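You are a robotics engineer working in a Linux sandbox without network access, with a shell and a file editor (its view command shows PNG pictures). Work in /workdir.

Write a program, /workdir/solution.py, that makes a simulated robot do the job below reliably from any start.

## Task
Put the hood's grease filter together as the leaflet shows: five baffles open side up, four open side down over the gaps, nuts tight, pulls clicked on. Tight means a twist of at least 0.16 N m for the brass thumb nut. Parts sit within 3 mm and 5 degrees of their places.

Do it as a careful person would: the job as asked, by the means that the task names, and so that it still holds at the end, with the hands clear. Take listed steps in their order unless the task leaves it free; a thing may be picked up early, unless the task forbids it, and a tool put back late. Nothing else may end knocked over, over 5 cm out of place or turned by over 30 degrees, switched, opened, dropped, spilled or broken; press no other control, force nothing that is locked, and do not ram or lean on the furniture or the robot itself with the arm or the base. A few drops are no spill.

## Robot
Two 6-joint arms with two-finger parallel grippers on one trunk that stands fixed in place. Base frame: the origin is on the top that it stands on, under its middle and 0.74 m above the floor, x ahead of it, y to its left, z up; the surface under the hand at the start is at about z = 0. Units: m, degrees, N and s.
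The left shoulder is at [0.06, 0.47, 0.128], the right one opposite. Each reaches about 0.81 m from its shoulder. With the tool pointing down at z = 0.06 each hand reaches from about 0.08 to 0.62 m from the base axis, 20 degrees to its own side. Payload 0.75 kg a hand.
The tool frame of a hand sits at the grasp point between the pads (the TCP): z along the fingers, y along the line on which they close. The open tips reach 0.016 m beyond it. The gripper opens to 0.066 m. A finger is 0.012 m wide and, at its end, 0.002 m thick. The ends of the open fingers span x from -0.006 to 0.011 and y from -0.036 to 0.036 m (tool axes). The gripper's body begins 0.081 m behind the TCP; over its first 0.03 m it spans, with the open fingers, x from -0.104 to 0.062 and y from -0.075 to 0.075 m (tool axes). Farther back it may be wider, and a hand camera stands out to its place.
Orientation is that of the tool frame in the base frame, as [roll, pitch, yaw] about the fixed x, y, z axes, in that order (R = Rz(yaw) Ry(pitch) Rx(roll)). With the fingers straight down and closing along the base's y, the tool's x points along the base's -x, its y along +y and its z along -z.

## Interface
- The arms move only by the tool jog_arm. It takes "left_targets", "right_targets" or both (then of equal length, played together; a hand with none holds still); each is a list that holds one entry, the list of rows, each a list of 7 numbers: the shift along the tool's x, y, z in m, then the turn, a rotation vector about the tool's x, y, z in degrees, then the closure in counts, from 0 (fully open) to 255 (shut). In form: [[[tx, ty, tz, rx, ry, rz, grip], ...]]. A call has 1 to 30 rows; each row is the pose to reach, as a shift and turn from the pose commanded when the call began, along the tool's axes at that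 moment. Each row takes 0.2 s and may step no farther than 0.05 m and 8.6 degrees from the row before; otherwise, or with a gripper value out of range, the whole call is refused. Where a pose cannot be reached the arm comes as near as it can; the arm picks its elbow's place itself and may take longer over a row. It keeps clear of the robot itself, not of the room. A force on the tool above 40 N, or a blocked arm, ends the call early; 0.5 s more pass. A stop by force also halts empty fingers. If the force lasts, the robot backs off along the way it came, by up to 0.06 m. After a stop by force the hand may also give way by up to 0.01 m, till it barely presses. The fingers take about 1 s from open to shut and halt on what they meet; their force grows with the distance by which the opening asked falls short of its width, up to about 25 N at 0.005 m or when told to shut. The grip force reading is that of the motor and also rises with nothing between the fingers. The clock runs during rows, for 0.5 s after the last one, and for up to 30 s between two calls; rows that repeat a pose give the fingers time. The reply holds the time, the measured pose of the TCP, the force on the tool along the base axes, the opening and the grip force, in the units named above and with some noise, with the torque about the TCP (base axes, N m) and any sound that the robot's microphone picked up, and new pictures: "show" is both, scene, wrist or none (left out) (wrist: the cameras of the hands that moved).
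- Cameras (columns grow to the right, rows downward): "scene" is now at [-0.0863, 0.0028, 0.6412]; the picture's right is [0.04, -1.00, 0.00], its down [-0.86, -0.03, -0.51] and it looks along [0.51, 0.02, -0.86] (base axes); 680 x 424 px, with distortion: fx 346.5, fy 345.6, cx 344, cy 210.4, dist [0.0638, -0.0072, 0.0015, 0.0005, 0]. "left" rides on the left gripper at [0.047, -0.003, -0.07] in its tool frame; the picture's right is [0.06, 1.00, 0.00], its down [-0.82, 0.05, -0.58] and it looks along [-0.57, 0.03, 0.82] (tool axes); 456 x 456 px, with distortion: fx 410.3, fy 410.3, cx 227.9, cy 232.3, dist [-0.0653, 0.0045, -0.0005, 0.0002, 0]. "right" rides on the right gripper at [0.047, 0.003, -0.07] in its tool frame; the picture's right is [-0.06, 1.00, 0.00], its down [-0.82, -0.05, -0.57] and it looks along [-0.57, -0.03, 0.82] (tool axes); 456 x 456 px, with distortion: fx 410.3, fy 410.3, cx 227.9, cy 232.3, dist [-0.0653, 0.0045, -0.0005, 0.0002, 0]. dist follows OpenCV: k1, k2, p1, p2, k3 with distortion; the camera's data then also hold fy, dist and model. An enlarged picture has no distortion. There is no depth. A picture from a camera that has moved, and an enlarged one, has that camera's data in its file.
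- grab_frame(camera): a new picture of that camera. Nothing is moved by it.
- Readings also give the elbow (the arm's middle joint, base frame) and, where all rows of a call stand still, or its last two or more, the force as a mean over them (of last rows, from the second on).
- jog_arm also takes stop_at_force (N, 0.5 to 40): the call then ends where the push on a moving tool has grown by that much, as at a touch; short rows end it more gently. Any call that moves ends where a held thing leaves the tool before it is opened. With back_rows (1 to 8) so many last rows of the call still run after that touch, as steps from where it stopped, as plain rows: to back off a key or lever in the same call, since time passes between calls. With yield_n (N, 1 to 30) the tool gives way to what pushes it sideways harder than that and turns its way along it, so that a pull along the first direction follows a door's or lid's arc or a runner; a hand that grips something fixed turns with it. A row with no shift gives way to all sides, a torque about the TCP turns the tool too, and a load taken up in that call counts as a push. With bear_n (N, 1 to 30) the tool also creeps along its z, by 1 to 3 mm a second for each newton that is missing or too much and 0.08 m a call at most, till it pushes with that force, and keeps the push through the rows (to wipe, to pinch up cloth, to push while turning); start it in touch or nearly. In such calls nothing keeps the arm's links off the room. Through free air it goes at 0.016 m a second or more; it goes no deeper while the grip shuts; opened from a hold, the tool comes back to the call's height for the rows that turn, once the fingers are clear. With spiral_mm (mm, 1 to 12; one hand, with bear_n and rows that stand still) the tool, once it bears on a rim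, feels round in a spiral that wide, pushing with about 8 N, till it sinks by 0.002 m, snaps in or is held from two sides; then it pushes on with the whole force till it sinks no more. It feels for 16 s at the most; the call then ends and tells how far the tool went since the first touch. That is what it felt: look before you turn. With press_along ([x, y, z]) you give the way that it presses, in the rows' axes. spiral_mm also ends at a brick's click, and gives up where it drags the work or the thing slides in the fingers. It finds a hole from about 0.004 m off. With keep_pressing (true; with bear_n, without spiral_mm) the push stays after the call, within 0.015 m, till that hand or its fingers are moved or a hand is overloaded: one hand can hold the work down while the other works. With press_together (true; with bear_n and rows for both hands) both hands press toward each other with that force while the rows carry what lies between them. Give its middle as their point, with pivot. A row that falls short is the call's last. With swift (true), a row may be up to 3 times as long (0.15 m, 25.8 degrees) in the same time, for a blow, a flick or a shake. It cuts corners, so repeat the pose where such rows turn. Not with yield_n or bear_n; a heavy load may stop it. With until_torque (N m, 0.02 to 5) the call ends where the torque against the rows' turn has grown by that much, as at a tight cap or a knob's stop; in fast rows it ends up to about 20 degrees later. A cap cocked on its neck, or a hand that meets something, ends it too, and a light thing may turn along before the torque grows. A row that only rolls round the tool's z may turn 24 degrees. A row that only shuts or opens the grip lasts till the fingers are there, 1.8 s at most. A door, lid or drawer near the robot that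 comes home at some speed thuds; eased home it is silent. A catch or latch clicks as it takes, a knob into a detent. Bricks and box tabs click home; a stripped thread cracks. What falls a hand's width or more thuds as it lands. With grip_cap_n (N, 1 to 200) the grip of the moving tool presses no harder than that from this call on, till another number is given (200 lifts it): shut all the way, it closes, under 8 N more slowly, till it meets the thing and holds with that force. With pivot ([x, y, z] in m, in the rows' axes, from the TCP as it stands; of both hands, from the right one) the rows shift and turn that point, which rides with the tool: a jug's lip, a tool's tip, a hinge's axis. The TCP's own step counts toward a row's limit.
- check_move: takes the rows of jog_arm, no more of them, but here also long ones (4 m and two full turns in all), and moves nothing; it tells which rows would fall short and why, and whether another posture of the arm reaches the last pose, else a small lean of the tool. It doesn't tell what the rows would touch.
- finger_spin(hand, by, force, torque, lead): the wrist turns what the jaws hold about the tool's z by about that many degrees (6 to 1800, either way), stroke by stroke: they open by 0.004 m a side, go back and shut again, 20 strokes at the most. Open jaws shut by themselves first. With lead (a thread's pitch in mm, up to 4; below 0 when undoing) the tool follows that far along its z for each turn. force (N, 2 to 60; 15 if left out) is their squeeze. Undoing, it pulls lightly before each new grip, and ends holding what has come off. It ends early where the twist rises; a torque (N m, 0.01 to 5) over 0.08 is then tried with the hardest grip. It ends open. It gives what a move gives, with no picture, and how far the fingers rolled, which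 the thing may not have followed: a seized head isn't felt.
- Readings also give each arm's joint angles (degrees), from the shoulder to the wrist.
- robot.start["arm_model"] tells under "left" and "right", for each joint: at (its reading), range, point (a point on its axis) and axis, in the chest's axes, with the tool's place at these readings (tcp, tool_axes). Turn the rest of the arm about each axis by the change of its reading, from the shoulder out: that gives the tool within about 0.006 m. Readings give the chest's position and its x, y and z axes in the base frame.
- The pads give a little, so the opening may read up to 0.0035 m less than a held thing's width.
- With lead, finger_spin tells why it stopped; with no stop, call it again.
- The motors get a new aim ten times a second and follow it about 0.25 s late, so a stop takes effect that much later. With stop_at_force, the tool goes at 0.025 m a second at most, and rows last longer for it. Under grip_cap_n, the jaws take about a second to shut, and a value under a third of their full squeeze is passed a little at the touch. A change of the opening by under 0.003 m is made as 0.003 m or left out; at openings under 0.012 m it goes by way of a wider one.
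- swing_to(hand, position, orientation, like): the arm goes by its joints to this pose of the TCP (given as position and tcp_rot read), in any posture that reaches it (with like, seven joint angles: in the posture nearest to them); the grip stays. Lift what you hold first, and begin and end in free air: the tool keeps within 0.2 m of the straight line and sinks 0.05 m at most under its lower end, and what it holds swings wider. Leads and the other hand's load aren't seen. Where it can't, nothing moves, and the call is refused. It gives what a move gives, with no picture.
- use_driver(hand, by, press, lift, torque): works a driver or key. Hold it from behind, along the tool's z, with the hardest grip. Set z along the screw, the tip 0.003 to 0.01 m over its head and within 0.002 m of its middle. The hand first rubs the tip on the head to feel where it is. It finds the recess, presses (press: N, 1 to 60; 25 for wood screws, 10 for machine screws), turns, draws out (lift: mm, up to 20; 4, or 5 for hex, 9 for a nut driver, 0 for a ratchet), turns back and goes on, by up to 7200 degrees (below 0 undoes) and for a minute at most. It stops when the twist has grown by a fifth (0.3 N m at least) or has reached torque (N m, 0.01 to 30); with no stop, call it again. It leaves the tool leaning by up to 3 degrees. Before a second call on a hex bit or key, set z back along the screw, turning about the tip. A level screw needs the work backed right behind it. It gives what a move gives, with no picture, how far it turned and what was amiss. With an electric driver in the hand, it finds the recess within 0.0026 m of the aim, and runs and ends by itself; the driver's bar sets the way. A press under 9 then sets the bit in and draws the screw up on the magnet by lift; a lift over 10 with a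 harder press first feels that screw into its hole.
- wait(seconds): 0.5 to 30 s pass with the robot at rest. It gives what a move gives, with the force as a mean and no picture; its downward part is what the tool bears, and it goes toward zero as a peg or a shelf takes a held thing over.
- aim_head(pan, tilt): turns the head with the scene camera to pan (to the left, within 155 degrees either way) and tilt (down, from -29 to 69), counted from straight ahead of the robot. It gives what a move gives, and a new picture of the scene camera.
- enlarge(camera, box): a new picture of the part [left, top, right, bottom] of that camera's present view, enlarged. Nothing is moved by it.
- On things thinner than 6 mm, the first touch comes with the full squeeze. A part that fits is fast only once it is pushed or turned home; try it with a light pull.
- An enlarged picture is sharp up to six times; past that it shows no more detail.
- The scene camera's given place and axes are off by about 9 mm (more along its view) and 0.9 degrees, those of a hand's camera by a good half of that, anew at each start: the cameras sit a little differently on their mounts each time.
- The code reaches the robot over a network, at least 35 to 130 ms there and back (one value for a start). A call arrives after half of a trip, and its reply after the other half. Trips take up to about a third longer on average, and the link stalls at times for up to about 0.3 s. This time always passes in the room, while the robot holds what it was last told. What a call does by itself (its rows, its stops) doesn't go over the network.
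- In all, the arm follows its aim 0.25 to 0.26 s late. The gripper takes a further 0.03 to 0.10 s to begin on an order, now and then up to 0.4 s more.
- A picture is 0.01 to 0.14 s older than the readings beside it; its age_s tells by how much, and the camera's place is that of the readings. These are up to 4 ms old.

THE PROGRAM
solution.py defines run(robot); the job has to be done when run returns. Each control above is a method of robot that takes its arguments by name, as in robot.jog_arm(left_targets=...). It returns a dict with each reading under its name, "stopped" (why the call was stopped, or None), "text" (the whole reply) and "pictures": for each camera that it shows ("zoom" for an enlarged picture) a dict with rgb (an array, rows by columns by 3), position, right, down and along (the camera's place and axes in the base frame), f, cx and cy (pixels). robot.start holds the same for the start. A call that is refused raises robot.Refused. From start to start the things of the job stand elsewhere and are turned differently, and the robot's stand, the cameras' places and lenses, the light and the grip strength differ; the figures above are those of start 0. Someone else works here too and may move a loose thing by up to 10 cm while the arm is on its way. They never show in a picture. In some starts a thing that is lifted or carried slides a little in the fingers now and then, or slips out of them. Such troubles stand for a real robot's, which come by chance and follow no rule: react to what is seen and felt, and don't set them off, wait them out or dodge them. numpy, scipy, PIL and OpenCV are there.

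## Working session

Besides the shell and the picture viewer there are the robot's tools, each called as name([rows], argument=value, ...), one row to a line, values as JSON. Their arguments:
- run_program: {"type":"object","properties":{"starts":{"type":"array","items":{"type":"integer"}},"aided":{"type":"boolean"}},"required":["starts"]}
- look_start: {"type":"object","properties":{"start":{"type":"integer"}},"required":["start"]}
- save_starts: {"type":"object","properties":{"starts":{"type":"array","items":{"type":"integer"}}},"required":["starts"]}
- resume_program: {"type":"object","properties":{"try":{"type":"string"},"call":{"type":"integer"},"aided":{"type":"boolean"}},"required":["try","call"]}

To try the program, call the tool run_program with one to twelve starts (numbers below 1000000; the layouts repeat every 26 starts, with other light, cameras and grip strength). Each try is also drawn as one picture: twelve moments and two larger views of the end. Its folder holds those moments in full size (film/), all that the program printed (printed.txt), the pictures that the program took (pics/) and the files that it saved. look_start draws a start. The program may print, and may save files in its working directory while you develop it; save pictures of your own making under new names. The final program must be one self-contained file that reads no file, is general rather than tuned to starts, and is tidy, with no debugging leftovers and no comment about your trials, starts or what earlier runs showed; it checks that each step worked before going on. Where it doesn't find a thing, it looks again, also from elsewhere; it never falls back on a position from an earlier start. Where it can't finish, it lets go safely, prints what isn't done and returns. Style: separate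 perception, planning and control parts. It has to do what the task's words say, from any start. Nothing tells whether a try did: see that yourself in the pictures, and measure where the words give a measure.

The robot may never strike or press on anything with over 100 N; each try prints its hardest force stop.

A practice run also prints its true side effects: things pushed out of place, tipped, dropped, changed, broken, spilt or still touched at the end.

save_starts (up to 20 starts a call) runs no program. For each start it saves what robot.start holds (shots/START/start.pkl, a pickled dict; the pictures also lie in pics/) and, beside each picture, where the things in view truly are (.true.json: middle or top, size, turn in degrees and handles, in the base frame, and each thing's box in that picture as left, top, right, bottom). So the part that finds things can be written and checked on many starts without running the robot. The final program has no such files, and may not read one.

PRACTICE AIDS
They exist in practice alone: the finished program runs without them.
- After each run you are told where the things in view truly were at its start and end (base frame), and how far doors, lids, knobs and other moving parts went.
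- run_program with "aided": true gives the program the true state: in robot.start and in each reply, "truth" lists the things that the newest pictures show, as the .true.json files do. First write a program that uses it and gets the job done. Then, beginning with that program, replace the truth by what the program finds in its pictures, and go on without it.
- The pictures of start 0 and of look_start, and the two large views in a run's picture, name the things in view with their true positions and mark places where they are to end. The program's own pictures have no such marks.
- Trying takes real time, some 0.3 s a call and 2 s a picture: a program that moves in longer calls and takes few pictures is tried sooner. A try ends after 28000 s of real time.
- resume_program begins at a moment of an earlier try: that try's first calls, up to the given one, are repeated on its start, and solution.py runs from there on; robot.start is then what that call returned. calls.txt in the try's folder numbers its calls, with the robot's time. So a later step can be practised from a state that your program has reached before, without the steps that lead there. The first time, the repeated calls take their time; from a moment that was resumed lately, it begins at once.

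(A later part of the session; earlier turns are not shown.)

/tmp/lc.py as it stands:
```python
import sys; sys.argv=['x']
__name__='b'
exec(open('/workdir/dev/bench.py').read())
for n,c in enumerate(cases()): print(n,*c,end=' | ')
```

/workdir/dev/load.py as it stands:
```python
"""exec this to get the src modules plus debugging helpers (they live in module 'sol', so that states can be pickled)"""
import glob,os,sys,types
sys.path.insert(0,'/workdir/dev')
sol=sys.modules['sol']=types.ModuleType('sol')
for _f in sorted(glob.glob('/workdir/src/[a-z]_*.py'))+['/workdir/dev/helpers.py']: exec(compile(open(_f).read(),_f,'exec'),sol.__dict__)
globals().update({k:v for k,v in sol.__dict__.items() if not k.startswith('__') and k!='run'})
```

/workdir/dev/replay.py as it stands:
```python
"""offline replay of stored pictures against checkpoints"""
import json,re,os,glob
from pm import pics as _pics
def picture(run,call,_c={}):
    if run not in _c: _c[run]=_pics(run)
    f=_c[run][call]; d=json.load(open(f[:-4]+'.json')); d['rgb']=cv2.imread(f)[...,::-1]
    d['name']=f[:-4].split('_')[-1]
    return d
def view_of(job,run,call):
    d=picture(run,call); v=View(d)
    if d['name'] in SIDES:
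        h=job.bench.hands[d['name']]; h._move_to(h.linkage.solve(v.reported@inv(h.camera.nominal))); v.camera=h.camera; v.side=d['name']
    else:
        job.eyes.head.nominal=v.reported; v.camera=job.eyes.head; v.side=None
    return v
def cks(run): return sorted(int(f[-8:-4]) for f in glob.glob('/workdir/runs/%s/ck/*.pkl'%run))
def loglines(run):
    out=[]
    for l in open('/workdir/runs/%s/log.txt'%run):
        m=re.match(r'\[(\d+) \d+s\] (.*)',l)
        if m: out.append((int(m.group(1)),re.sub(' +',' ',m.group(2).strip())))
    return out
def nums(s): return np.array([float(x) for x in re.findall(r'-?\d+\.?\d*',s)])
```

```bash
cd /workdir/dev; export OMP_NUM_THREADS=1 OPENBLAS_NUM_THREADS=1; cat bench.py; python3 /tmp/lc.py | tail -45 | tr '\n' ';'
```

```text
"""offline benchmark of the search: bench.py [case indices]"""
exec(open('/workdir/dev/load.py').read()); exec(open('/workdir/dev/replay.py').read())
import sys,time,json
cv2.setNumThreads(1)
class Stock:
    """stands in for the head: crops the sharpest recorded picture that holds the points"""
    def __init__(s,job,run,calls):
        s.job=job; s.pics=[]
        m=_pics(run)
        for c in calls:
            if c in m and 'zoom' in m[c]: s.pics.append((c,picture(run,c)))
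        s.views=[View(d) for _,d in s.pics]; s.n=0
    def __call__(s,points,border=0.02):
        eyes=s.job.eyes; best=None; s.n+=1
        for (c,d),v in zip(s.pics,s.views):
            eyes.head.nominal=v.reported; local=carry(inv(eyes.head.pose()),points); px=v.project(local)
            lo,hi=px.min(0),px.max(0); inside=np.prod((np.minimum(hi,v.size)-np.maximum(lo,0)).clip(0))/np.prod(hi-lo)
            half=np.ptp(px,axis=0)/2+border*v.focal/local[:,2].mean(); k=(half/v.size).max()*2
            key=min(inside,0.995)*10-abs(math.log(k))*(1 if k<1 else 0.5)
            if best is None or key>best[0]: best=(key,c,d,v,px,k)
        _,c,d,v,px,k=best; d=dict(d)
        if k<0.9:
            k=max(k,v.focal[0]/346/6); half=k*v.size/2; mid=np.clip((px.min(0)+px.max(0))/2,half,v.size-half); o=mid-half
            d['rgb']=cv2.warpAffine(np.ascontiguousarray(d['rgb']),np.array([[k,0,o[0]+0.5*k-0.5],[0,k,o[1]+0.5*k-0.5]]),tuple(map(int,v.size)),flags=cv2.INTER_CUBIC|cv2.WARP_INVERSE_MAP,borderMode=cv2.BORDER_REPLICATE)
            d['f']=d['f']/k; d.pop('fy',None); d['cx']=(d['cx']-o[0])/k; d['cy']=(d['cy']-o[1])/k
        v=View(d); eyes.head.nominal=v.reported; v.camera=eyes.head; v.call=c; return v
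def cases():
    out=[]
    for d in sorted(glob.glob('/workdir/runs/03[57]_*'))+sorted(glob.glob('/workdir/runs/039_*'))+sorted(glob.glob('/workdir/runs/04*')):
        run=d.split('/')[-1]
        if not os.path.exists(d+'/log.txt'): continue
        L=loglines(run); K=cks(run)
        for i,(c,l) in enumerate(L):
            if 'SETBACK' in l and 'held thing left' in l:
                ck=min(k for k in K if k>=c); nxt=next((cc for cc,x in L[i:] if x.startswith('PICK')),None)
                pick=[x for _,x in L[:i] if x.startswith('PICK')][-1]; key=re.search(r'(baffle|bar|nut|pull)',pick).group(1)
                if nxt: out.append((run,ck,nxt,key))
    for d in sorted(glob.glob('/workdir/runs/03[579]_*'))+sorted(glob.glob('/workdir/runs/04*')):
        run=d.split('/')[-1]
        if os.path.exists(d+'/log.txt') and len(K:=cks(run))>1: out.append((run,K[0],K[1],'survey'))
    return out
def truths(run,a,b,key):
    f='/workdir/runs/%s/truth.jsonl'%run
    if not os.path.exists(f): return []
    return list({tuple(np.round(np.array(t[1])/5)):t for c,ts in map(json.loads,open(f)) if a<c<=b for t in ts if key in t[0]}.values())
def setup(run,ck,nxt):
    job=restore(run,ck); Dbg.robot=None
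    job.finder.refuted=[]; job.finder.orderly=False
    for s in SIDES: job.bench.hands[s].joints=job.skills._parking(s)
    job.eyes.from_head=Stock(job,run,range(ck,nxt+1)); job.skills.park=lambda *a:None; job.look_down=lambda *a:None
    return job
def report(job,things,T):
    out=[]
    for t in things:
        if not t.found: out.append('MISSING'); continue
        p=t.pose()[:3,3]*1000; near=min(T,key=lambda x:norm(p-x[1]),default=None)
        tilt=math.acos(np.clip((t.pose()@(turn(X,math.pi/2) if t.kind is EDGEWISE else np.eye(4)))[2,2],-1,1))/DEG
        out.append('%s%s%s'%('E'*(t.kind is EDGEWISE),P(t.pose()),'' if near is None else ' err %s tilt %.0f/%.0f %s'%((p-near[1]).round(),tilt,near[3],'ok' if norm(p-near[1])<12 and abs(tilt-near[3])<15 else 'WRONG')))
    return out
if __name__=='__main__':
    C=cases(); sel=[int(a) for a in sys.argv[1:] if a.isdigit()]; keys=[a for a in sys.argv[1:] if a.isalpha()]
    if '-v' in sys.argv:
        os.makedirs('/tmp/b',exist_ok=True); os.chdir('/tmp/b'); os.system('rm -rf fits log.txt'); instrument(None); Dbg.file=sys.stdout
    if '-s' in sys.argv:
        S=[]; wrap_method(Finder,'_best',after=lambda self,r,dt,v,t,*a:S.append((r[0].merit,'%s%s %.2f/%.2f e%.0f m%.0f l%.0f %s'%('E'*(t.kind is EDGEWISE),t.kind.name[-6:],r[0].support,r[0].pinned,r[0].extent,r[0].merit,r[1],P(v.camera.pose()@r[0].fitted)),self._clarity(t.kind,r[0]),t.kind)))
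        def done(self,r,dt,*a):
            _,txt,c,k=max(S,key=lambda s:s[0]); S.clear(); c=r; r=r>=a[-1]
            if (c>0.5 and not r) or (r and c<(0.8 if k.mass else 0.95)): print('    ','ok' if r else 'NO','%.2f'%c,txt)
        wrap_method(Finder,'_discover',before=lambda *a:S.clear(),after=done)
    for n,(run,ck,nxt,key) in enumerate(C):
        if (sel and n not in sel) or (keys and key not in keys): continue
        job=setup(run,ck,nxt); lost=list(job.finder.lost); t0=time.time(); stock=job.eyes.from_head
        if '-v' in sys.argv:
            def fh(*a,**k): Dbg.calls+=1; return stock(*a,**k)
            job.eyes.from_head=fh; Dbg.calls=0
        try:
            if key=='survey':
                job.finder.orderly=True; job.survey(); T=[t for t in truths(run,ck,nxt,'baffle')]
                r=[x for x in report(job,[t for t in job.bench.things if t.kind.name=='baffle'],T) if 'WRONG' in x or 'MISS' in x or not re.search(r'yaw -?(0|180|179)\.\d tilt (0|180).0',x)]
                print(n,run,'survey views',stock.n,'%.0fs'%(time.time()-t0),r,[t.kind.name for t in job.bench.things if not t.found],[t.kind.name[-4:]+P(t.pose()) for t in job.bench.things if t.found and t.kind.is_round and t.pose()[2,2]<0.99],flush=True); continue
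            job.take_stock(job.open_seats()[0])
        except Setback as e: print(n,run,e); continue
        print(n,run,ck,key,'views',stock.n,'%.0fs'%(time.time()-t0),*report(job,lost,truths(run,ck,nxt,key)),flush=True)
0 035_start116 145 182 baffle | 1 035_start119 446 461 nut | 2 035_start119 470 476 nut | 3 035_start121 391 396 baffle | 4 035_start121 488 496 nut | 5 037_start131 182 189 baffle | 6 037_start131 347 354 baffle | 7 037_start131 451 458 bar | 8 037_start131 911 944 pull | 9 037_start131 970 1011 pull | 10 037_start134 268 274 baffle | 11 037_start134 324 329 baffle | 12 037_start134 339 344 baffle | 13 037_start134 356 363 baffle | 14 037_start134 375 381 baffle | 15 037_start134 842 848 nut | 16 037_start134 1015 1038 pull | 17 037_start134 1249 1343 pull | 18 037_start134 1519 1524 pull | 19 037_start137 124 136 baffle | 20 037_start137 247 280 baffle | 21 037_start137 345 362 baffle | 22 037_start137 726 731 nut | 23 037_start137 743 750 nut | 24 037_start137 762 767 nut | 25 037_start137 989 995 nut | 26 037_start137 1006 1013 nut | 27 037_start137 1291 1296 pull | 28 037_start137 1325 1331 pull | 29 037_start139 150 160 baffle | 30 037_start139 173 180 baffle | 31 037_start139 278 283 baffle | 32 037_start139 336 372 baffle | 33 037_start141 148 156 baffle | 34 037_start141 209 228 baffle | 35 037_start141 277 298 baffle | 36 037_start141 332 338 baffle | 37 037_start141 348 355 baffle | 38 037_start141 365 371 baffle | 39 037_start141 409 415 baffle | 40 037_start141 452 473 baffle | 41 037_start142 98 108 baffle | 42 037_start142 197 203 baffle | 43 037_start142 273 298 baffle | 44 037_start155 122 130 baffle | 45 037_start155 191 199 baffle | 46 039_start184 476 481 bar | 47 040_start217 315 331 baffle | 48 040_start225 194 200 baffle | 49 040_start227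 101 111 baffle | 50 040_start227 415 422 bar | 51 040_start231 333 400 baffle | 52 035_start110 29 68 survey | 53 035_start112 31 71 survey | 54 035_start113 31 61 survey | 55 035_start114 30 78 survey | 56 035_start116 30 63 survey | 57 035_start119 30 71 survey | 58 035_start120 30 74 survey | 59 035_start121 33 76 survey | 60 035_start122 30 87 survey | 61 035_start126 31 66 survey | 62 035_start127 29 60 survey | 63 035_start129 32 71 survey | 64 037_start131 31 64 survey | 65 037_start134 31 68 survey | 66 037_start137 31 62 survey | 67 037_start139 34 66 survey | 68 037_start141 31 69 survey | 69 037_start142 29 76 survey | 70 037_start151 31 99 survey | 71 037_start155 32 73 survey | 72 039_start184 30 74 survey | 73 039_start190 29 73 survey | 74 039_start193 31 112 survey | 75 039_start196 30 73 survey | 76 039_start202 29 77 survey | 77 039_start207 30 72 survey | 78 040_start209 31 70 survey | 79 040_start212 30 71 survey | 80 040_start217 35 67 survey | 81 040_start218 29 79 survey | 82 040_start220 35 83 survey | 83 040_start221 31 64 survey | 84 040_start225 33 75 survey | 85 040_start227 33 78 survey | 86 040_start229 29 84 survey | 87 040_start230 30 79 survey | 88 040_start231 31 76 survey | 89 040_start232 33 77 survey | 90 041_start231 333 362 survey | 
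```

```bash
cd /workdir/dev; export OMP_NUM_THREADS=1 OPENBLAS_NUM_THREADS=1; sed -i 's/job.look_down=lambda \*a:None/job.look_down=job.skills.examine=lambda *a:None/' bench.py; (timeout 280 python3 bench.py 87 78 70 88 47 49 46 > /tmp/b1.txt 2>&1 &  timeout 280 python3 bench.py 75 74 82 86 48 50 43 > /tmp/b2.txt 2>&1; wait); cat /tmp/b1.txt /tmp/b2.txt | cut -c1-260
```

```text
46 039_start184 476 bar views 2 1s (452 56 30.9 yaw 90.9 tilt 0.0) err [ 3. -2. -0.] tilt 0/0 ok
47 040_start217 315 baffle views 14 11s (348 -208 31.8 yaw 0.3 tilt 178.3) err [ 7.  5. -1.] tilt 178/179 ok
49 040_start227 101 baffle views 7 3s (330 395 16.0 yaw 0.4 tilt 0.0) err [ 1.  0. -0.] tilt 0/0 ok
70 037_start151 survey views 63 93s ['(580 414 6.9 yaw -82.2 tilt 0.0) err [-5. -2. -0.] tilt 0/0 ok'] [] ['pull(209 -438 13.9 yaw 0.0 tilt 179.1)']
78 040_start209 survey views 62 110s [] ['thumb nut'] [' nut(210 -564 11.3 yaw 177.9 tilt 57.4)']
87 040_start230 survey views 34 50s ['(608 247 7.1 yaw -68.8 tilt 0.0) err [-0.  8.  0.] tilt 0/0 ok'] ['thumb nut'] []
43 037_start142 273 baffle views 4 3s (276 88 26.9 yaw -4.6 tilt 8.0) err [-2.  1. -5.] tilt 8/4 ok
48 040_start225 194 baffle views 4 2s (327 -131 16.1 yaw 1.7 tilt 180.0) err [ 0. -1.  0.] tilt 180/180 ok
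50 040_start227 415 bar views 4 2s (164 49 3.7 yaw -88.7 tilt 0.7) err [1. 0. 1.] tilt 1/180 WRONG
74 039_start193 survey views 64 101s ['(290 -172 16.1 yaw 1.8 tilt 0.0) err [-0.  6.  0.] tilt 0/0 ok'] [] []
75 039_start196 survey views 31 44s [] [] [' nut(211 -395 10.0 yaw -147.9 tilt 56.3)']
82 040_start220 survey views 33 49s [] ['thumb nut'] ['pull(267 -468 13.9 yaw 0.0 tilt 179.2)']
86 040_start229 survey views 33 47s ['(588 413 7.0 yaw -82.1 tilt 0.0) err [ 3. -3. -0.] tilt 0/0 ok'] [] ['pull(212 -440 13.9 yaw 0.0 tilt 179.1)']
```

```bash
cd /workdir; sed -i '/^Thing.examined=False; Finder.orderly/d' dev/helpers.py; echo "Thing.examined=False; Thing.pinned=False; Thing.sureness=0.0" >> dev/replay.py; grep -n "turns\|snaps" src/b_models.py src/h_arm.py | head; python3 dev/build.py /tmp/sol.py; rm -rf src_042; cp -r src src_042; cp dev/devform.py solution.py; free -m; df -h /workdir | tail -1
```

```text
src/b_models.py:83:    """A sort of thing: its shape, the turns that leave it unchanged, how it can lie, and how it can be held.
src/b_models.py:151:        self.thing, self.done, self.turns = None, False, 0.0
src/h_arm.py:6:    """Passes calls to the robot and their readings to the hands, and counts the snaps that are heard."""
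src/h_arm.py:10:        self.snaps = 0
src/h_arm.py:17:        self.snaps += any(line.startswith("heard") and ("snap" in line or "click" in line)
src/h_arm.py:120:        """Rolls the tool about its own axis. Returns whether it was stopped on the way."""
2774 lines; 0 over 120
               total        used        free      shared  buff/cache   available
Mem:            3984         435        3304          13         531        3548
Swap:              0           0           0
/dev/vda        252G   12G   70G  15% /
```

run_program(starts=[261,262,263,264,265,266,267,268,269,270,271,272])

```text
start 261: the program ran to its end; ended at 1368 s after 901 calls; force stops 0; side effects: none; picture: runs/042_start261/film.png
truly, at the start (base frame, m): filter frame middle [0.37, -0.13, 0.025], turned -90.0 degrees; filter baffle middle [0.33, 0.311, 0.016], turned 90.0 degrees; filter baffle middle [0.33, 0.253, 0.016], turned 90.0 degrees; filter baffle middle [0.33, 0.195, 0.016], turned -90.0 degrees; filter baffle middle [0.33, 0.137, 0.016], turned 90.0 degrees; filter baffle middle [0.33, 0.079, 0.016], turned -90.0 degrees; filter baffle middle [0.33, -0.329, 0.016], turned 90.0 degrees; filter baffle middle [0.33, -0.385, 0.016], turned -90.0 degrees; filter baffle middle [0.33, -0.441, 0.016], turned 90.0 degrees; filter baffle middle [0.33, -0.497, 0.016], turned 90.0 degrees; blue clamp bar middle [0.493, 0.195, 0.021], turned -90.0 degrees; blue clamp bar middle [0.493, -0.455, 0.021], turned -90.0 degrees; black pull middle [0.396, -0.549, 0.023], turned 90.0 degrees; black pull middle [0.288, -0.654, 0.014], turned 52.0 degrees; brass thumb nut middle [0.209, -0.563, 0.011], turned 142.0 degrees; brass thumb nut middle [0.133, -0.308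, 0.007], turned -162.0 degrees
truly, at the end (base frame, m): filter frame middle [0.334, -0.148, 0.025], turned -90.0 degrees; filter baffle middle [0.334, -0.149, 0.011], turned -90.0 degrees; filter baffle middle [0.336, -0.077, 0.017], turned 90.0 degrees; filter baffle middle [0.335, -0.052, 0.011], turned -90.0 degrees; filter baffle middle [0.335, -0.245, 0.011], turned -90.0 degrees; filter baffle middle [0.334, -0.197, 0.011], turned 90.0 degrees; filter baffle middle [0.334, -0.172, 0.017], turned 90.0 degrees; filter baffle middle [0.334, -0.1, 0.011], turned -90.0 degrees; filter baffle middle [0.334, -0.221, 0.017], turned 90.0 degrees; filter baffle middle [0.334, -0.124, 0.017], turned 90.0 degrees; blue clamp bar middle [0.214, -0.149, 0.031], turned -91.0 degrees; blue clamp bar middle [0.455, -0.149, 0.031], turned -90.0 degrees; black pull middle [0.335, -0.013, 0.042], turned 164.0 degrees; black pull middle [0.334, -0.283, 0.042], turned 127.0 degrees; brass thumb nut middle [0.455, -0.049, 0.04], turned -33.0 degrees; brass thumb nut middle [0.215, -0.048, 0.04], turned -150.0 degrees
The grease filter is put together.

start 262: the program ran to its end; ended at 1352 s after 902 calls; force stops 0; side effects: none; picture: runs/042_start262/film.png
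truly, at the start (base frame, m): filter frame middle [0.37, 0.07, 0.025], turned -90.0 degrees; filter baffle middle [0.33, 0.511, 0.016], turned 90.0 degrees; filter baffle middle [0.33, 0.453, 0.016], turned 90.0 degrees; filter baffle middle [0.33, 0.395, 0.016], turned -90.0 degrees; filter baffle middle [0.33, 0.337, 0.016], turned 90.0 degrees; filter baffle middle [0.33, 0.279, 0.016], turned -90.0 degrees; filter baffle middle [0.33, -0.129, 0.016], turned 90.0 degrees; filter baffle middle [0.092, -0.199, 0.007], turned 0.0 degrees; filter baffle middle [0.33, -0.241, 0.016], turned 90.0 degrees; filter baffle middle [0.33, -0.297, 0.016], turned 90.0 degrees; blue clamp bar middle [0.493, 0.395, 0.021], turned -90.0 degrees; blue clamp bar middle [0.493, -0.255, 0.021], turned -90.0 degrees; black pull middle [0.396, -0.349, 0.023], turned 90.0 degrees; black pull middle [0.293, -0.383, 0.023], turned -72.0 degrees; brass thumb nut middle [0.609, -0.25, 0.007], turned 144.0 degrees; brass thumb nut middle [0.225, -0.437, 0.007], turned 141.0 degrees
truly, at the end (base frame, m): filter frame middle [0.325, 0.054, 0.025], turned -88.0 degrees; filter baffle middle [0.325, 0.078, 0.017], turned 92.0 degrees; filter baffle middle [0.328, -0.041, 0.011], turned 92.0 degrees; filter baffle middle [0.326, 0.054, 0.011], turned -88.0 degrees; filter baffle middle [0.324, 0.126, 0.017], turned 92.0 degrees; filter baffle middle [0.324, 0.151, 0.011], turned -88.0 degrees; filter baffle middle [0.327, 0.031, 0.017], turned 92.0 degrees; filter baffle middle [0.328, 0.007, 0.011], turned -88.0 degrees; filter baffle middle [0.328, -0.017, 0.017], turned 92.0 degrees; filter baffle middle [0.324, 0.102, 0.011], turned -88.0 degrees; blue clamp bar middle [0.446,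 0.058, 0.031], turned -88.0 degrees; blue clamp bar middle [0.206, 0.051, 0.031], turned -88.0 degrees; black pull middle [0.329, -0.08, 0.042], turned 137.0 degrees; black pull middle [0.321, 0.189, 0.042], turned 112.0 degrees; brass thumb nut middle [0.448, -0.042, 0.04], turned 140.0 degrees; brass thumb nut middle [0.203, 0.151, 0.04], turned -27.0 degrees
The grease filter is put together.

start 263: the program ran to its end; ended at 1364 s after 892 calls; force stops 0; side effects: none; picture: runs/042_start263/film.png
truly, at the start (base frame, m): filter frame middle [0.382, 0.069, 0.025], turned -89.0 degrees; filter baffle middle [0.33, 0.511, 0.016], turned 90.0 degrees; filter baffle middle [0.33, 0.453, 0.016], turned 90.0 degrees; filter baffle middle [0.33, 0.395, 0.016], turned -90.0 degrees; filter baffle middle [0.33, 0.337, 0.016], turned 90.0 degrees; filter baffle middle [0.33, 0.279, 0.016], turned -90.0 degrees; filter baffle middle [0.33, -0.129, 0.016], turned 90.0 degrees; filter baffle middle [0.33, -0.185, 0.016], turned -90.0 degrees; filter baffle middle [0.33, -0.241, 0.016], turned 90.0 degrees; filter baffle middle [0.33, -0.297, 0.016], turned 90.0 degrees; blue clamp bar middle [0.493, 0.395, 0.021], turned -90.0 degrees; blue clamp bar middle [0.493, -0.255, 0.021], turned -90.0 degrees; black pull middle [0.396, -0.349, 0.023], turned 90.0 degrees; black pull middle [0.562, -0.336, 0.014], turned -159.0 degrees; brass thumb nut middle [0.225, -0.396, 0.016], turned 157.0 degrees; brass thumb nut middle [0.41, -0.459, 0.007], turned 110.0 degrees
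truly, at the end (base frame, m): filter frame middle [0.343, 0.051, 0.025], turned -89.0 degrees; filter baffle middle [0.345, 0.027, 0.017], turned 91.0 degrees; filter baffle middle [0.342, 0.123, 0.017], turned 91.0 degrees; filter baffle middle [0.344, 0.051, 0.011], turned -89.0 degrees; filter baffle middle [0.343, 0.075, 0.017], turned 91.0 degrees; filter baffle middle [0.345, 0.003, 0.011], turned -89.0 degrees; filter baffle middle [0.344, 0.099, 0.011], turned -89.0 degrees; filter baffle middle [0.345, -0.044, 0.011], turned 91.0 degrees; filter baffle middle [0.346, -0.02, 0.017], turned 91.0 degrees; filter baffle middle [0.342, 0.147, 0.011], turned 91.0 degrees; blue clamp bar middle [0.464, 0.052, 0.031], turned -89.0 degrees; blue clamp bar middle [0.224, 0.05, 0.031], turned -89.0 degrees; black pull middle [0.341, 0.186, 0.042], turned -100.0 degrees; black pull middle [0.346, -0.084, 0.042], turned -116.0 degrees; brass thumb nut middle [0.225, -0.051, 0.04], turned -180.0 degrees; brass thumb nut middle [0.465, -0.047, 0.04], turned 139.0 degrees
Trying again: the thumb nut isn't where it was.
The grease filter is put together.

start 264: the program ran to its end; ended at 1961 s after 1082 calls; force stops 0; side effects: none; picture: runs/042_start264/film.png
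truly, at the start (base frame, m): filter frame middle [0.33, -0.037, 0.025], turned -88.0 degrees; filter baffle middle [0.28, 0.411, 0.016], turned 90.0 degrees; filter baffle middle [0.28, 0.353, 0.016], turned 90.0 degrees; filter baffle middle [0.28, 0.295, 0.016], turned -90.0 degrees; filter baffle middle [0.28, 0.237, 0.016], turned 90.0 degrees; filter baffle middle [0.28, 0.179, 0.016], turned -90.0 degrees; filter baffle middle [0.28, -0.229, 0.016], turned 90.0 degrees; filter baffle middle [0.28, -0.285, 0.016], turned -90.0 degrees; filter baffle middle [0.28, -0.341, 0.016], turned 90.0 degrees; filter baffle middle [0.28, -0.397, 0.016], turned 90.0 degrees; blue clamp bar middle [0.443, 0.295, 0.021], turned -90.0 degrees; blue clamp bar middle [0.443, -0.355, 0.021], turned -90.0 degrees; black pull middle [0.346, -0.449, 0.023], turned 90.0 degrees; black pull middle [0.518, -0.315, 0.014], turned 8.0 degrees; brass thumb nut middle [0.24, -0.57, 0.007], turned -103.0 degrees; brass thumb nut middle [0.383, -0.6, 0.007], turned 169.0 degrees
truly, at the end (base frame, m): filter frame middle [0.33, -0.037, 0.025], turned -88.0 degrees; filter baffle middle [0.332, -0.084, 0.011], turned -88.0 degrees; filter baffle middle [0.334, -0.132, 0.011], turned -88.0 degrees; filter baffle middle [0.329, 0.012, 0.011], turned -88.0 degrees; filter baffle middle [0.328, 0.036, 0.017], turned 92.0 degrees; filter baffle middle [0.327, 0.059, 0.011], turned -88.0 degrees; filter baffle middle [0.332, -0.108, 0.017], turned 92.0 degrees; filter baffle middle [0.331, -0.036, 0.011], turned -88.0 degrees; filter baffle middle [0.331, -0.06, 0.017], turned 92.0 degrees; filter baffle middle [0.33, -0.012, 0.017], turned 92.0 degrees; blue clamp bar middle [0.21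, -0.04, 0.031], turned -88.0 degrees; blue clamp bar middle [0.443, -0.355, 0.021], turned -90.0 degrees; black pull middle [0.346, -0.449, 0.023], turned 90.0 degrees; black pull middle [0.518, -0.315, 0.014], turned 8.0 degrees; brass thumb nut middle [0.24, -0.57, 0.007], turned -103.0 degrees; brass thumb nut middle [0.383, -0.6, 0.007], turned 169.0 degrees
Trying again: the clamp bar isn't where it was.
Trying again: the clamp bar isn't where it was.
Trying again: the clamp bar isn't where it was.
Trying again: the clamp bar isn't where it was.
Trying again: the clamp bar isn't where it was.
Trying again: the left hand missed the clamp bar.
Trying again: no clamp bar is to be seen that can be taken and brought to its seat.
Trying again: no clamp bar is to be seen that can be taken and brought to its seat.
Trying again: no clamp bar is to be seen that can be taken and brought to its seat.
Trying again: no clamp bar is to be seen that can be taken and brought to its seat.
Trying again: no clamp bar is to be seen that can be taken and brought to its seat.
Trying again: no clamp bar is to be seen that can be taken and brought to its seat.
Not done: clamp bar, thumb nut, thumb nut, thumb nut, thumb nut, pull, pull.

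start 265: the program ran to its end; ended at 1369 s after 864 calls; force stops 0; side effects: none; picture: runs/042_start265/film.png
truly, at the start (base frame, m): filter frame middle [0.378, 0.078, 0.025], turned -93.0 degrees; filter baffle middle [0.33, 0.511, 0.016], turned 90.0 degrees; filter baffle middle [0.33, 0.453, 0.016], turned 90.0 degrees; filter baffle middle [0.33, 0.395, 0.016], turned -90.0 degrees; filter baffle middle [0.33, 0.337, 0.016], turned 90.0 degrees; filter baffle middle [0.33, 0.279, 0.016], turned -90.0 degrees; filter baffle middle [0.33, -0.129, 0.016], turned 90.0 degrees; filter baffle middle [0.33, -0.185, 0.016], turned -90.0 degrees; filter baffle middle [0.33, -0.241, 0.016], turned 90.0 degrees; filter baffle middle [0.33, -0.297, 0.016], turned 90.0 degrees; blue clamp bar middle [0.493, 0.395, 0.021], turned -90.0 degrees; blue clamp bar middle [0.493, -0.255, 0.021], turned -90.0 degrees; black pull middle [0.396, -0.349, 0.023], turned 90.0 degrees; black pull middle [0.434, -0.502, 0.014], turned -106.0 degrees; brass thumb nut middle [0.172, -0.076, 0.007], turned 177.0 degrees; brass thumb nut middle [0.169, -0.34, 0.007], turned -90.0 degrees
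truly, at the end (base frame, m): filter frame middle [0.343, 0.066, 0.025], turned -92.0 degrees; filter baffle middle [0.346, 0.137, 0.017], turned 88.0 degrees; filter baffle middle [0.342, 0.042, 0.017], turned 88.0 degrees; filter baffle middle [0.344, 0.066, 0.011], turned -92.0 degrees; filter baffle middle [0.344, 0.089, 0.017], turned 88.0 degrees; filter baffle middle [0.347, 0.162, 0.011], turned 88.0 degrees; filter baffle middle [0.342, 0.018, 0.011], turned -92.0 degrees; filter baffle middle [0.341, -0.03, 0.011], turned 88.0 degrees; filter baffle middle [0.341, -0.006, 0.017], turned 88.0 degrees; filter baffle middle [0.346, 0.114, 0.011], turned -92.0 degrees; blue clamp bar middle [0.464, 0.061, 0.031], turned -92.0 degrees; blue clamp bar middle [0.224, 0.071, 0.031], turned -92.0 degrees; black pull middle [0.348, 0.201, 0.042], turned -93.0 degrees; black pull middle [0.338, -0.069, 0.042], turned -36.0 degrees; brass thumb nut middle [0.467, 0.162, 0.04], turned 100.0 degrees; brass thumb nut middle [0.227, 0.17, 0.04], turned 47.0 degrees
The grease filter is put together.

start 266: the program ran to its end; ended at 1342 s after 870 calls; force stops 0; side effects: none; picture: runs/042_start266/film.png
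truly, at the start (base frame, m): filter frame middle [0.37, 0.07, 0.025], turned -90.0 degrees; filter baffle middle [0.33, 0.511, 0.016], turned 90.0 degrees; filter baffle middle [0.33, 0.453, 0.016], turned 90.0 degrees; filter baffle middle [0.33, 0.395, 0.016], turned -90.0 degrees; filter baffle middle [0.33, 0.337, 0.016], turned 90.0 degrees; filter baffle middle [0.33, 0.279, 0.016], turned -90.0 degrees; filter baffle middle [0.33, -0.129, 0.016], turned 90.0 degrees; filter baffle middle [0.33, -0.185, 0.016], turned -90.0 degrees; filter baffle middle [0.33, -0.241, 0.016], turned 90.0 degrees; filter baffle middle [0.33, -0.297, 0.016], turned 90.0 degrees; blue clamp bar middle [0.493, 0.395, 0.021], turned -90.0 degrees; blue clamp bar middle [0.493, -0.255, 0.021], turned -90.0 degrees; black pull middle [0.396, -0.349, 0.023], turned 90.0 degrees; black pull middle [0.064, -0.308, 0.014], turned 31.0 degrees; brass thumb nut middle [0.4, -0.487, 0.007], turned -45.0 degrees; brass thumb nut middle [0.579, -0.403, 0.007], turned 177.0 degrees
truly, at the end (base frame, m): filter frame middle [0.333, 0.056, 0.025], turned -90.0 degrees; filter baffle middle [0.333, 0.127, 0.017], turned 90.0 degrees; filter baffle middle [0.332, 0.08, 0.017], turned 91.0 degrees; filter baffle middle [0.334, 0.008, 0.011], turned -90.0 degrees; filter baffle middle [0.333, 0.032, 0.017], turned 91.0 degrees; filter baffle middle [0.333, 0.056, 0.011], turned -90.0 degrees; filter baffle middle [0.333, 0.152, 0.011], turned -90.0 degrees; filter baffle middle [0.334, -0.04, 0.011], turned 90.0 degrees; filter baffle middle [0.334, -0.015, 0.017], turned 90.0 degrees; filter baffle middle [0.333, 0.104, 0.011], turned -90.0 degrees; blue clamp bar middle [0.453, 0.057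, 0.031], turned -90.0 degrees; blue clamp bar middle [0.213, 0.055, 0.031], turned -90.0 degrees; black pull middle [0.334, -0.079, 0.042], turned 136.0 degrees; black pull middle [0.333, 0.191, 0.042], turned -91.0 degrees; brass thumb nut middle [0.214, -0.045, 0.04], turned -35.0 degrees; brass thumb nut middle [0.454, -0.043, 0.04], turned -158.0 degrees
The grease filter is put together.

start 267: the program ran to its end; ended at 1476 s after 1005 calls; force stops 0; side effects: none; picture: runs/042_start267/film.png
truly, at the start (base frame, m): filter frame middle [0.37, 0.02, 0.025], turned -90.0 degrees; filter baffle middle [0.33, 0.461, 0.016], turned 90.0 degrees; filter baffle middle [0.33, 0.403, 0.016], turned 90.0 degrees; filter baffle middle [0.33, 0.345, 0.016], turned -90.0 degrees; filter baffle middle [0.33, 0.287, 0.016], turned 90.0 degrees; filter baffle middle [0.33, 0.229, 0.016], turned -90.0 degrees; filter baffle middle [0.33, -0.179, 0.016], turned 90.0 degrees; filter baffle middle [0.33, -0.235, 0.016], turned -90.0 degrees; filter baffle middle [0.33, -0.291, 0.016], turned 90.0 degrees; filter baffle middle [0.33, -0.347, 0.016], turned 90.0 degrees; blue clamp bar middle [0.493, 0.345, 0.021], turned -90.0 degrees; blue clamp bar middle [0.493, -0.305, 0.021], turned -90.0 degrees; black pull middle [0.396, -0.399, 0.023], turned 90.0 degrees; black pull middle [0.504, -0.501, 0.014], turned -176.0 degrees; brass thumb nut middle [0.342, -0.452, 0.016], turned -50.0 degrees; brass thumb nut middle [0.31, -0.532, 0.007], turned -86.0 degrees
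truly, at the end (base frame, m): filter frame middle [0.358, 0.011, 0.025], turned -89.0 degrees; filter baffle middle [0.361, -0.084, 0.011], turned -89.0 degrees; filter baffle middle [0.358, 0.035, 0.017], turned 91.0 degrees; filter baffle middle [0.358, 0.058, 0.011], turned 91.0 degrees; filter baffle middle [0.357, 0.082, 0.017], turned 91.0 degrees; filter baffle middle [0.358, 0.01, 0.011], turned -89.0 degrees; filter baffle middle [0.359, -0.062, 0.017], turned 91.0 degrees; filter baffle middle [0.359, -0.037, 0.011], turned -89.0 degrees; filter baffle middle [0.36, -0.012, 0.017], turned 91.0 degrees; filter baffle middle [0.356, 0.107, 0.011], turned 91.0 degrees; blue clamp bar middle [0.479, 0.012, 0.031], turned -89.0 degrees; blue clamp bar middle [0.239, 0.01, 0.031], turned 91.0 degrees; black pull middle [0.356, 0.146, 0.042], turned -74.0 degrees; black pull middle [0.361, -0.124, 0.042], turned -131.0 degrees; brass thumb nut middle [0.477, 0.113, 0.04], turned 135.0 degrees; brass thumb nut middle [0.24, -0.091, 0.04], turned -27.0 degrees
The grease filter is put together.

start 268: the program ran to its end; ended at 1463 s after 964 calls; force stops 0; side effects: none; picture: runs/042_start268/film.png
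truly, at the start (base frame, m): filter frame middle [0.379, 0.064, 0.025], turned -90.0 degrees; filter baffle middle [0.33, 0.511, 0.016], turned 90.0 degrees; filter baffle middle [0.33, 0.453, 0.016], turned 90.0 degrees; filter baffle middle [0.33, 0.395, 0.016], turned -90.0 degrees; filter baffle middle [0.33, 0.337, 0.016], turned 90.0 degrees; filter baffle middle [0.33, 0.279, 0.016], turned -90.0 degrees; filter baffle middle [0.33, -0.129, 0.016], turned 90.0 degrees; filter baffle middle [0.129, -0.193, 0.007], turned 159.0 degrees; filter baffle middle [0.33, -0.241, 0.016], turned 90.0 degrees; filter baffle middle [0.33, -0.297, 0.016], turned 90.0 degrees; blue clamp bar middle [0.493, 0.395, 0.021], turned -90.0 degrees; blue clamp bar middle [0.493, -0.255, 0.021], turned -90.0 degrees; black pull middle [0.396, -0.349, 0.023], turned 90.0 degrees; black pull middle [0.363, -0.463, 0.014], turned -69.0 degrees; brass thumb nut middle [0.258, -0.477, 0.007], turned -21.0 degrees; brass thumb nut middle [0.506, -0.464, 0.007], turned 153.0 degrees
truly, at the end (base frame, m): filter frame middle [0.349, 0.046, 0.025], turned -91.0 degrees; filter baffle middle [0.35, 0.069, 0.017], turned 89.0 degrees; filter baffle middle [0.349, 0.021, 0.017], turned 90.0 degrees; filter baffle middle [0.349, 0.046, 0.011], turned -91.0 degrees; filter baffle middle [0.349, 0.117, 0.017], turned 89.0 degrees; filter baffle middle [0.349, -0.002, 0.011], turned -91.0 degrees; filter baffle middle [0.349, -0.026, 0.017], turned 89.0 degrees; filter baffle middle [0.348, -0.05, 0.011], turned 89.0 degrees; filter baffle middle [0.35, 0.094, 0.011], turned -90.0 degrees; filter baffle middle [0.35, 0.141, 0.011], turned -91.0 degrees; blue clamp bar middle [0.47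, 0.044, 0.031], turned -91.0 degrees; blue clamp bar middle [0.229, 0.047, 0.031], turned -90.0 degrees; black pull middle [0.35, 0.181, 0.042], turned 160.0 degrees; black pull middle [0.347, -0.089, 0.042], turned -13.0 degrees; brass thumb nut middle [0.228, -0.053, 0.04], turned 26.0 degrees; brass thumb nut middle [0.468, -0.055, 0.04], turned 167.0 degrees
Trying again: the right hand missed the baffle.
Trying again: the right arm stopped: stopped in row 6 (right hand): the held thing left the tool; the commanded pose is now the measured one.
Trying again: the pull doesn't show to the other hand.
Trying again: the pull doesn't lie in its seat.
The grease filter is put together.

start 269: the program ran to its end; ended at 1312 s after 864 calls; force stops 0; side effects: none; picture: runs/042_start269/film.png
truly, at the start (base frame, m): filter frame middle [0.37, -0.13, 0.025], turned -90.0 degrees; filter baffle middle [0.33, 0.311, 0.016], turned 90.0 degrees; filter baffle middle [0.33, 0.253, 0.016], turned 90.0 degrees; filter baffle middle [0.388, 0.438, 0.007], turned -74.0 degrees; filter baffle middle [0.33, 0.137, 0.016], turned 90.0 degrees; filter baffle middle [0.33, 0.079, 0.016], turned -90.0 degrees; filter baffle middle [0.33, -0.329, 0.016], turned 90.0 degrees; filter baffle middle [0.33, -0.385, 0.016], turned -90.0 degrees; filter baffle middle [0.33, -0.441, 0.016], turned 90.0 degrees; filter baffle middle [0.33, -0.497, 0.016], turned 90.0 degrees; blue clamp bar middle [0.493, 0.195, 0.021], turned -90.0 degrees; blue clamp bar middle [0.493, -0.455, 0.021], turned -90.0 degrees; black pull middle [0.396, -0.549, 0.023], turned 90.0 degrees; black pull middle [0.583, -0.656, 0.014], turned 51.0 degrees; brass thumb nut middle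 [0.068, -0.316, 0.007], turned -50.0 degrees; brass thumb nut middle [0.393, -0.651, 0.007], turned -87.0 degrees
truly, at the end (base frame, m): filter frame middle [0.326, -0.153, 0.025], turned -91.0 degrees; filter baffle middle [0.328, -0.081, 0.017], turned 89.0 degrees; filter baffle middle [0.326, -0.2, 0.011], turned -91.0 degrees; filter baffle middle [0.329, -0.057, 0.011], turned 89.0 degrees; filter baffle middle [0.326, -0.249, 0.011], turned -91.0 degrees; filter baffle middle [0.327, -0.153, 0.011], turned -91.0 degrees; filter baffle middle [0.325, -0.225, 0.017], turned 89.0 degrees; filter baffle middle [0.328, -0.105, 0.011], turned -91.0 degrees; filter baffle middle [0.326, -0.177, 0.017], turned 89.0 degrees; filter baffle middle [0.327, -0.128, 0.017], turned 89.0 degrees; blue clamp bar middle [0.207, -0.152, 0.031], turned -91.0 degrees; blue clamp bar middle [0.447, -0.154, 0.031], turned -91.0 degrees; black pull middle [0.325, -0.288, 0.042], turned 133.0 degrees; black pull middle [0.328, -0.018, 0.042], turned 139.0 degrees; brass thumb nut middle [0.208, -0.051, 0.04], turned -73.0 degrees; brass thumb nut middle [0.205, -0.251, 0.04], turned -21.0 degrees
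Trying again: the baffle isn't where it was.
Trying again: the baffle isn't where it was.
The grease filter is put together.

start 270: the program ran to its end; ended at 1347 s after 903 calls; force stops 0; side effects: filter pull is still touched; picture: runs/042_start270/film.png
truly, at the start (base frame, m): filter frame middle [0.37, 0.07, 0.025], turned -90.0 degrees; filter baffle middle [0.33, 0.511, 0.016], turned 90.0 degrees; filter baffle middle [0.33, 0.453, 0.016], turned 90.0 degrees; filter baffle middle [0.33, 0.395, 0.016], turned -90.0 degrees; filter baffle middle [0.33, 0.337, 0.016], turned 90.0 degrees; filter baffle middle [0.33, 0.279, 0.016], turned -90.0 degrees; filter baffle middle [0.33, -0.129, 0.016], turned 90.0 degrees; filter baffle middle [0.161, -0.218, 0.007], turned 179.0 degrees; filter baffle middle [0.33, -0.241, 0.016], turned 90.0 degrees; filter baffle middle [0.33, -0.297, 0.016], turned 90.0 degrees; blue clamp bar middle [0.493, 0.395, 0.021], turned -90.0 degrees; blue clamp bar middle [0.493, -0.255, 0.021], turned -90.0 degrees; black pull middle [0.396, -0.349, 0.023], turned 90.0 degrees; black pull middle [0.195, -0.351, 0.012], turned 90.0 degrees; brass thumb nut middle [0.437, -0.511, 0.007], turned -163.0 degrees; brass thumb nut middle [0.297, -0.436, 0.007], turned -47.0 degrees
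truly, at the end (base frame, m): filter frame middle [0.328, 0.055, 0.025], turned -89.0 degrees; filter baffle middle [0.328, 0.079, 0.017], turned 91.0 degrees; filter baffle middle [0.329, 0.032, 0.017], turned 91.0 degrees; filter baffle middle [0.328, 0.103, 0.011], turned -89.0 degrees; filter baffle middle [0.328, 0.126, 0.017], turned 91.0 degrees; filter baffle middle [0.328, 0.055, 0.011], turned -89.0 degrees; filter baffle middle [0.329, 0.006, 0.011], turned -89.0 degrees; filter baffle middle [0.329, -0.04, 0.011], turned -89.0 degrees; filter baffle middle [0.329, -0.016, 0.017], turned 91.0 degrees; filter baffle middle [0.328, 0.151, 0.011], turned -89.0 degrees; blue clamp bar middle [0.449, 0.055, 0.031], turned -89.0 degrees; blue clamp bar middle [0.208, 0.054, 0.031], turned -89.0 degrees; black pull middle [0.329, -0.08, 0.042], turned 136.0 degrees; black pull middle [0.193, -0.351, 0.1], turned 95.0 degrees; brass thumb nut middle [0.209, -0.046, 0.04], turned -110.0 degrees; brass thumb nut middle [0.207, 0.154, 0.04], turned 67.0 degrees
Trying again: the baffle isn't where it was.
Trying again: the left arm stopped: stopped in row 6 (left hand): the held thing left the tool; the commanded pose is now the measured one.
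Trying again: there is no way on with the pull in the right hand.
Trying again: there is no way on with the pull in the right hand.
Trying again: there is no place to set the pull down.
Trying again: there is no way on with the pull in the right hand.
Trying again: there is no place to set the pull down.
Trying again: there is no way on with the pull in the right hand.
Trying again: there is no place to set the pull down.
Trying again: there is no way on with the pull in the right hand.
Trying again: there is no place to set the pull down.
Trying again: there is no way on with the pull in the right hand.

start 271: the program ran to its end; ended at 1340 s after 889 calls; force stops 0; side effects: none; picture: runs/042_start271/film.png
truly, at the start (base frame, m): filter frame middle [0.37, 0.07, 0.025], turned -90.0 degrees; filter baffle middle [0.33, 0.511, 0.016], turned 90.0 degrees; filter baffle middle [0.33, 0.453, 0.016], turned 90.0 degrees; filter baffle middle [0.33, 0.395, 0.016], turned -90.0 degrees; filter baffle middle [0.33, 0.337, 0.016], turned 90.0 degrees; filter baffle middle [0.33, 0.279, 0.016], turned -90.0 degrees; filter baffle middle [0.33, -0.129, 0.016], turned 90.0 degrees; filter baffle middle [0.29, -0.178, 0.016], turned 92.0 degrees; filter baffle middle [0.33, -0.241, 0.016], turned 90.0 degrees; filter baffle middle [0.33, -0.297, 0.016], turned 90.0 degrees; blue clamp bar middle [0.493, 0.395, 0.021], turned -90.0 degrees; blue clamp bar middle [0.493, -0.255, 0.021], turned -90.0 degrees; black pull middle [0.396, -0.349, 0.023], turned 90.0 degrees; black pull middle [0.377, -0.452, 0.014], turned -122.0 degrees; brass thumb nut middle [0.626, -0.342, 0.007], turned 49.0 degrees; brass thumb nut middle [0.166, -0.347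, 0.007], turned -5.0 degrees
truly, at the end (base frame, m): filter frame middle [0.334, 0.046, 0.025], turned -91.0 degrees; filter baffle middle [0.335, 0.118, 0.017], turned 89.0 degrees; filter baffle middle [0.334, 0.022, 0.017], turned 89.0 degrees; filter baffle middle [0.333, -0.003, 0.011], turned -91.0 degrees; filter baffle middle [0.335, 0.07, 0.017], turned 89.0 degrees; filter baffle middle [0.335, 0.045, 0.011], turned -91.0 degrees; filter baffle middle [0.335, 0.094, 0.011], turned -91.0 degrees; filter baffle middle [0.333, -0.049, 0.011], turned -91.0 degrees; filter baffle middle [0.332, -0.026, 0.017], turned 89.0 degrees; filter baffle middle [0.336, 0.142, 0.011], turned -91.0 degrees; blue clamp bar middle [0.454, 0.045, 0.031], turned -91.0 degrees; blue clamp bar middle [0.214, 0.049, 0.031], turned -91.0 degrees; black pull middle [0.332, -0.089, 0.042], turned 119.0 degrees; black pull middle [0.336, 0.181, 0.042], turned 87.0 degrees; brass thumb nut middle [0.452, -0.056, 0.04], turned 33.0 degrees; brass thumb nut middle [0.455, 0.144, 0.04], turned -142.0 degrees
Trying again: the right arm stopped: stopped in row 5 (right hand): the held thing left the tool; the commanded pose is now the measured one.
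The grease filter is put together.

start 272: the program ran to its end; ended at 1256 s after 832 calls; force stops 0; side effects: none; picture: runs/042_start272/film.png
truly, at the start (base frame, m): filter frame middle [0.37, 0.07, 0.025], turned -90.0 degrees; filter baffle middle [0.33, 0.511, 0.016], turned 90.0 degrees; filter baffle middle [0.33, 0.453, 0.016], turned 90.0 degrees; filter baffle middle [0.33, 0.395, 0.016], turned -90.0 degrees; filter baffle middle [0.33, 0.337, 0.016], turned 90.0 degrees; filter baffle middle [0.33, 0.279, 0.016], turned -90.0 degrees; filter baffle middle [0.33, -0.129, 0.016], turned 90.0 degrees; filter baffle middle [0.33, -0.185, 0.016], turned -90.0 degrees; filter baffle middle [0.33, -0.241, 0.016], turned 90.0 degrees; filter baffle middle [0.33, -0.297, 0.016], turned 90.0 degrees; blue clamp bar middle [0.493, 0.395, 0.021], turned -90.0 degrees; blue clamp bar middle [0.493, -0.255, 0.021], turned -90.0 degrees; black pull middle [0.396, -0.349, 0.023], turned 90.0 degrees; black pull middle [0.266, -0.469, 0.014], turned -161.0 degrees; brass thumb nut middle [0.306, -0.511, 0.007], turned -143.0 degrees; brass thumb nut middle [0.156, -0.368, 0.007], turned -98.0 degrees
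truly, at the end (base frame, m): filter frame middle [0.332, 0.056, 0.025], turned -89.0 degrees; filter baffle middle [0.332, 0.08, 0.017], turned 91.0 degrees; filter baffle middle [0.333, 0.032, 0.017], turned 91.0 degrees; filter baffle middle [0.333, 0.104, 0.011], turned -89.0 degrees; filter baffle middle [0.332, 0.128, 0.017], turned 91.0 degrees; filter baffle middle [0.332, 0.152, 0.011], turned -89.0 degrees; filter baffle middle [0.334, -0.04, 0.011], turned 91.0 degrees; filter baffle middle [0.334, 0.009, 0.011], turned -89.0 degrees; filter baffle middle [0.334, -0.016, 0.017], turned 91.0 degrees; filter baffle middle [0.333, 0.056, 0.011], turned -89.0 degrees; blue clamp bar middle [0.453, 0.058, 0.031], turned -89.0 degrees; blue clamp bar middle [0.212, 0.055, 0.031], turned -89.0 degrees; black pull middle [0.335, -0.079, 0.042], turned 122.0 degrees; black pull middle [0.33, 0.191, 0.042], turned -153.0 degrees; brass thumb nut middle [0.454, -0.042, 0.04], turned -99.0 degrees; brass thumb nut middle [0.211, 0.154, 0.04], turned 120.0 degrees
The grease filter is put together.
```

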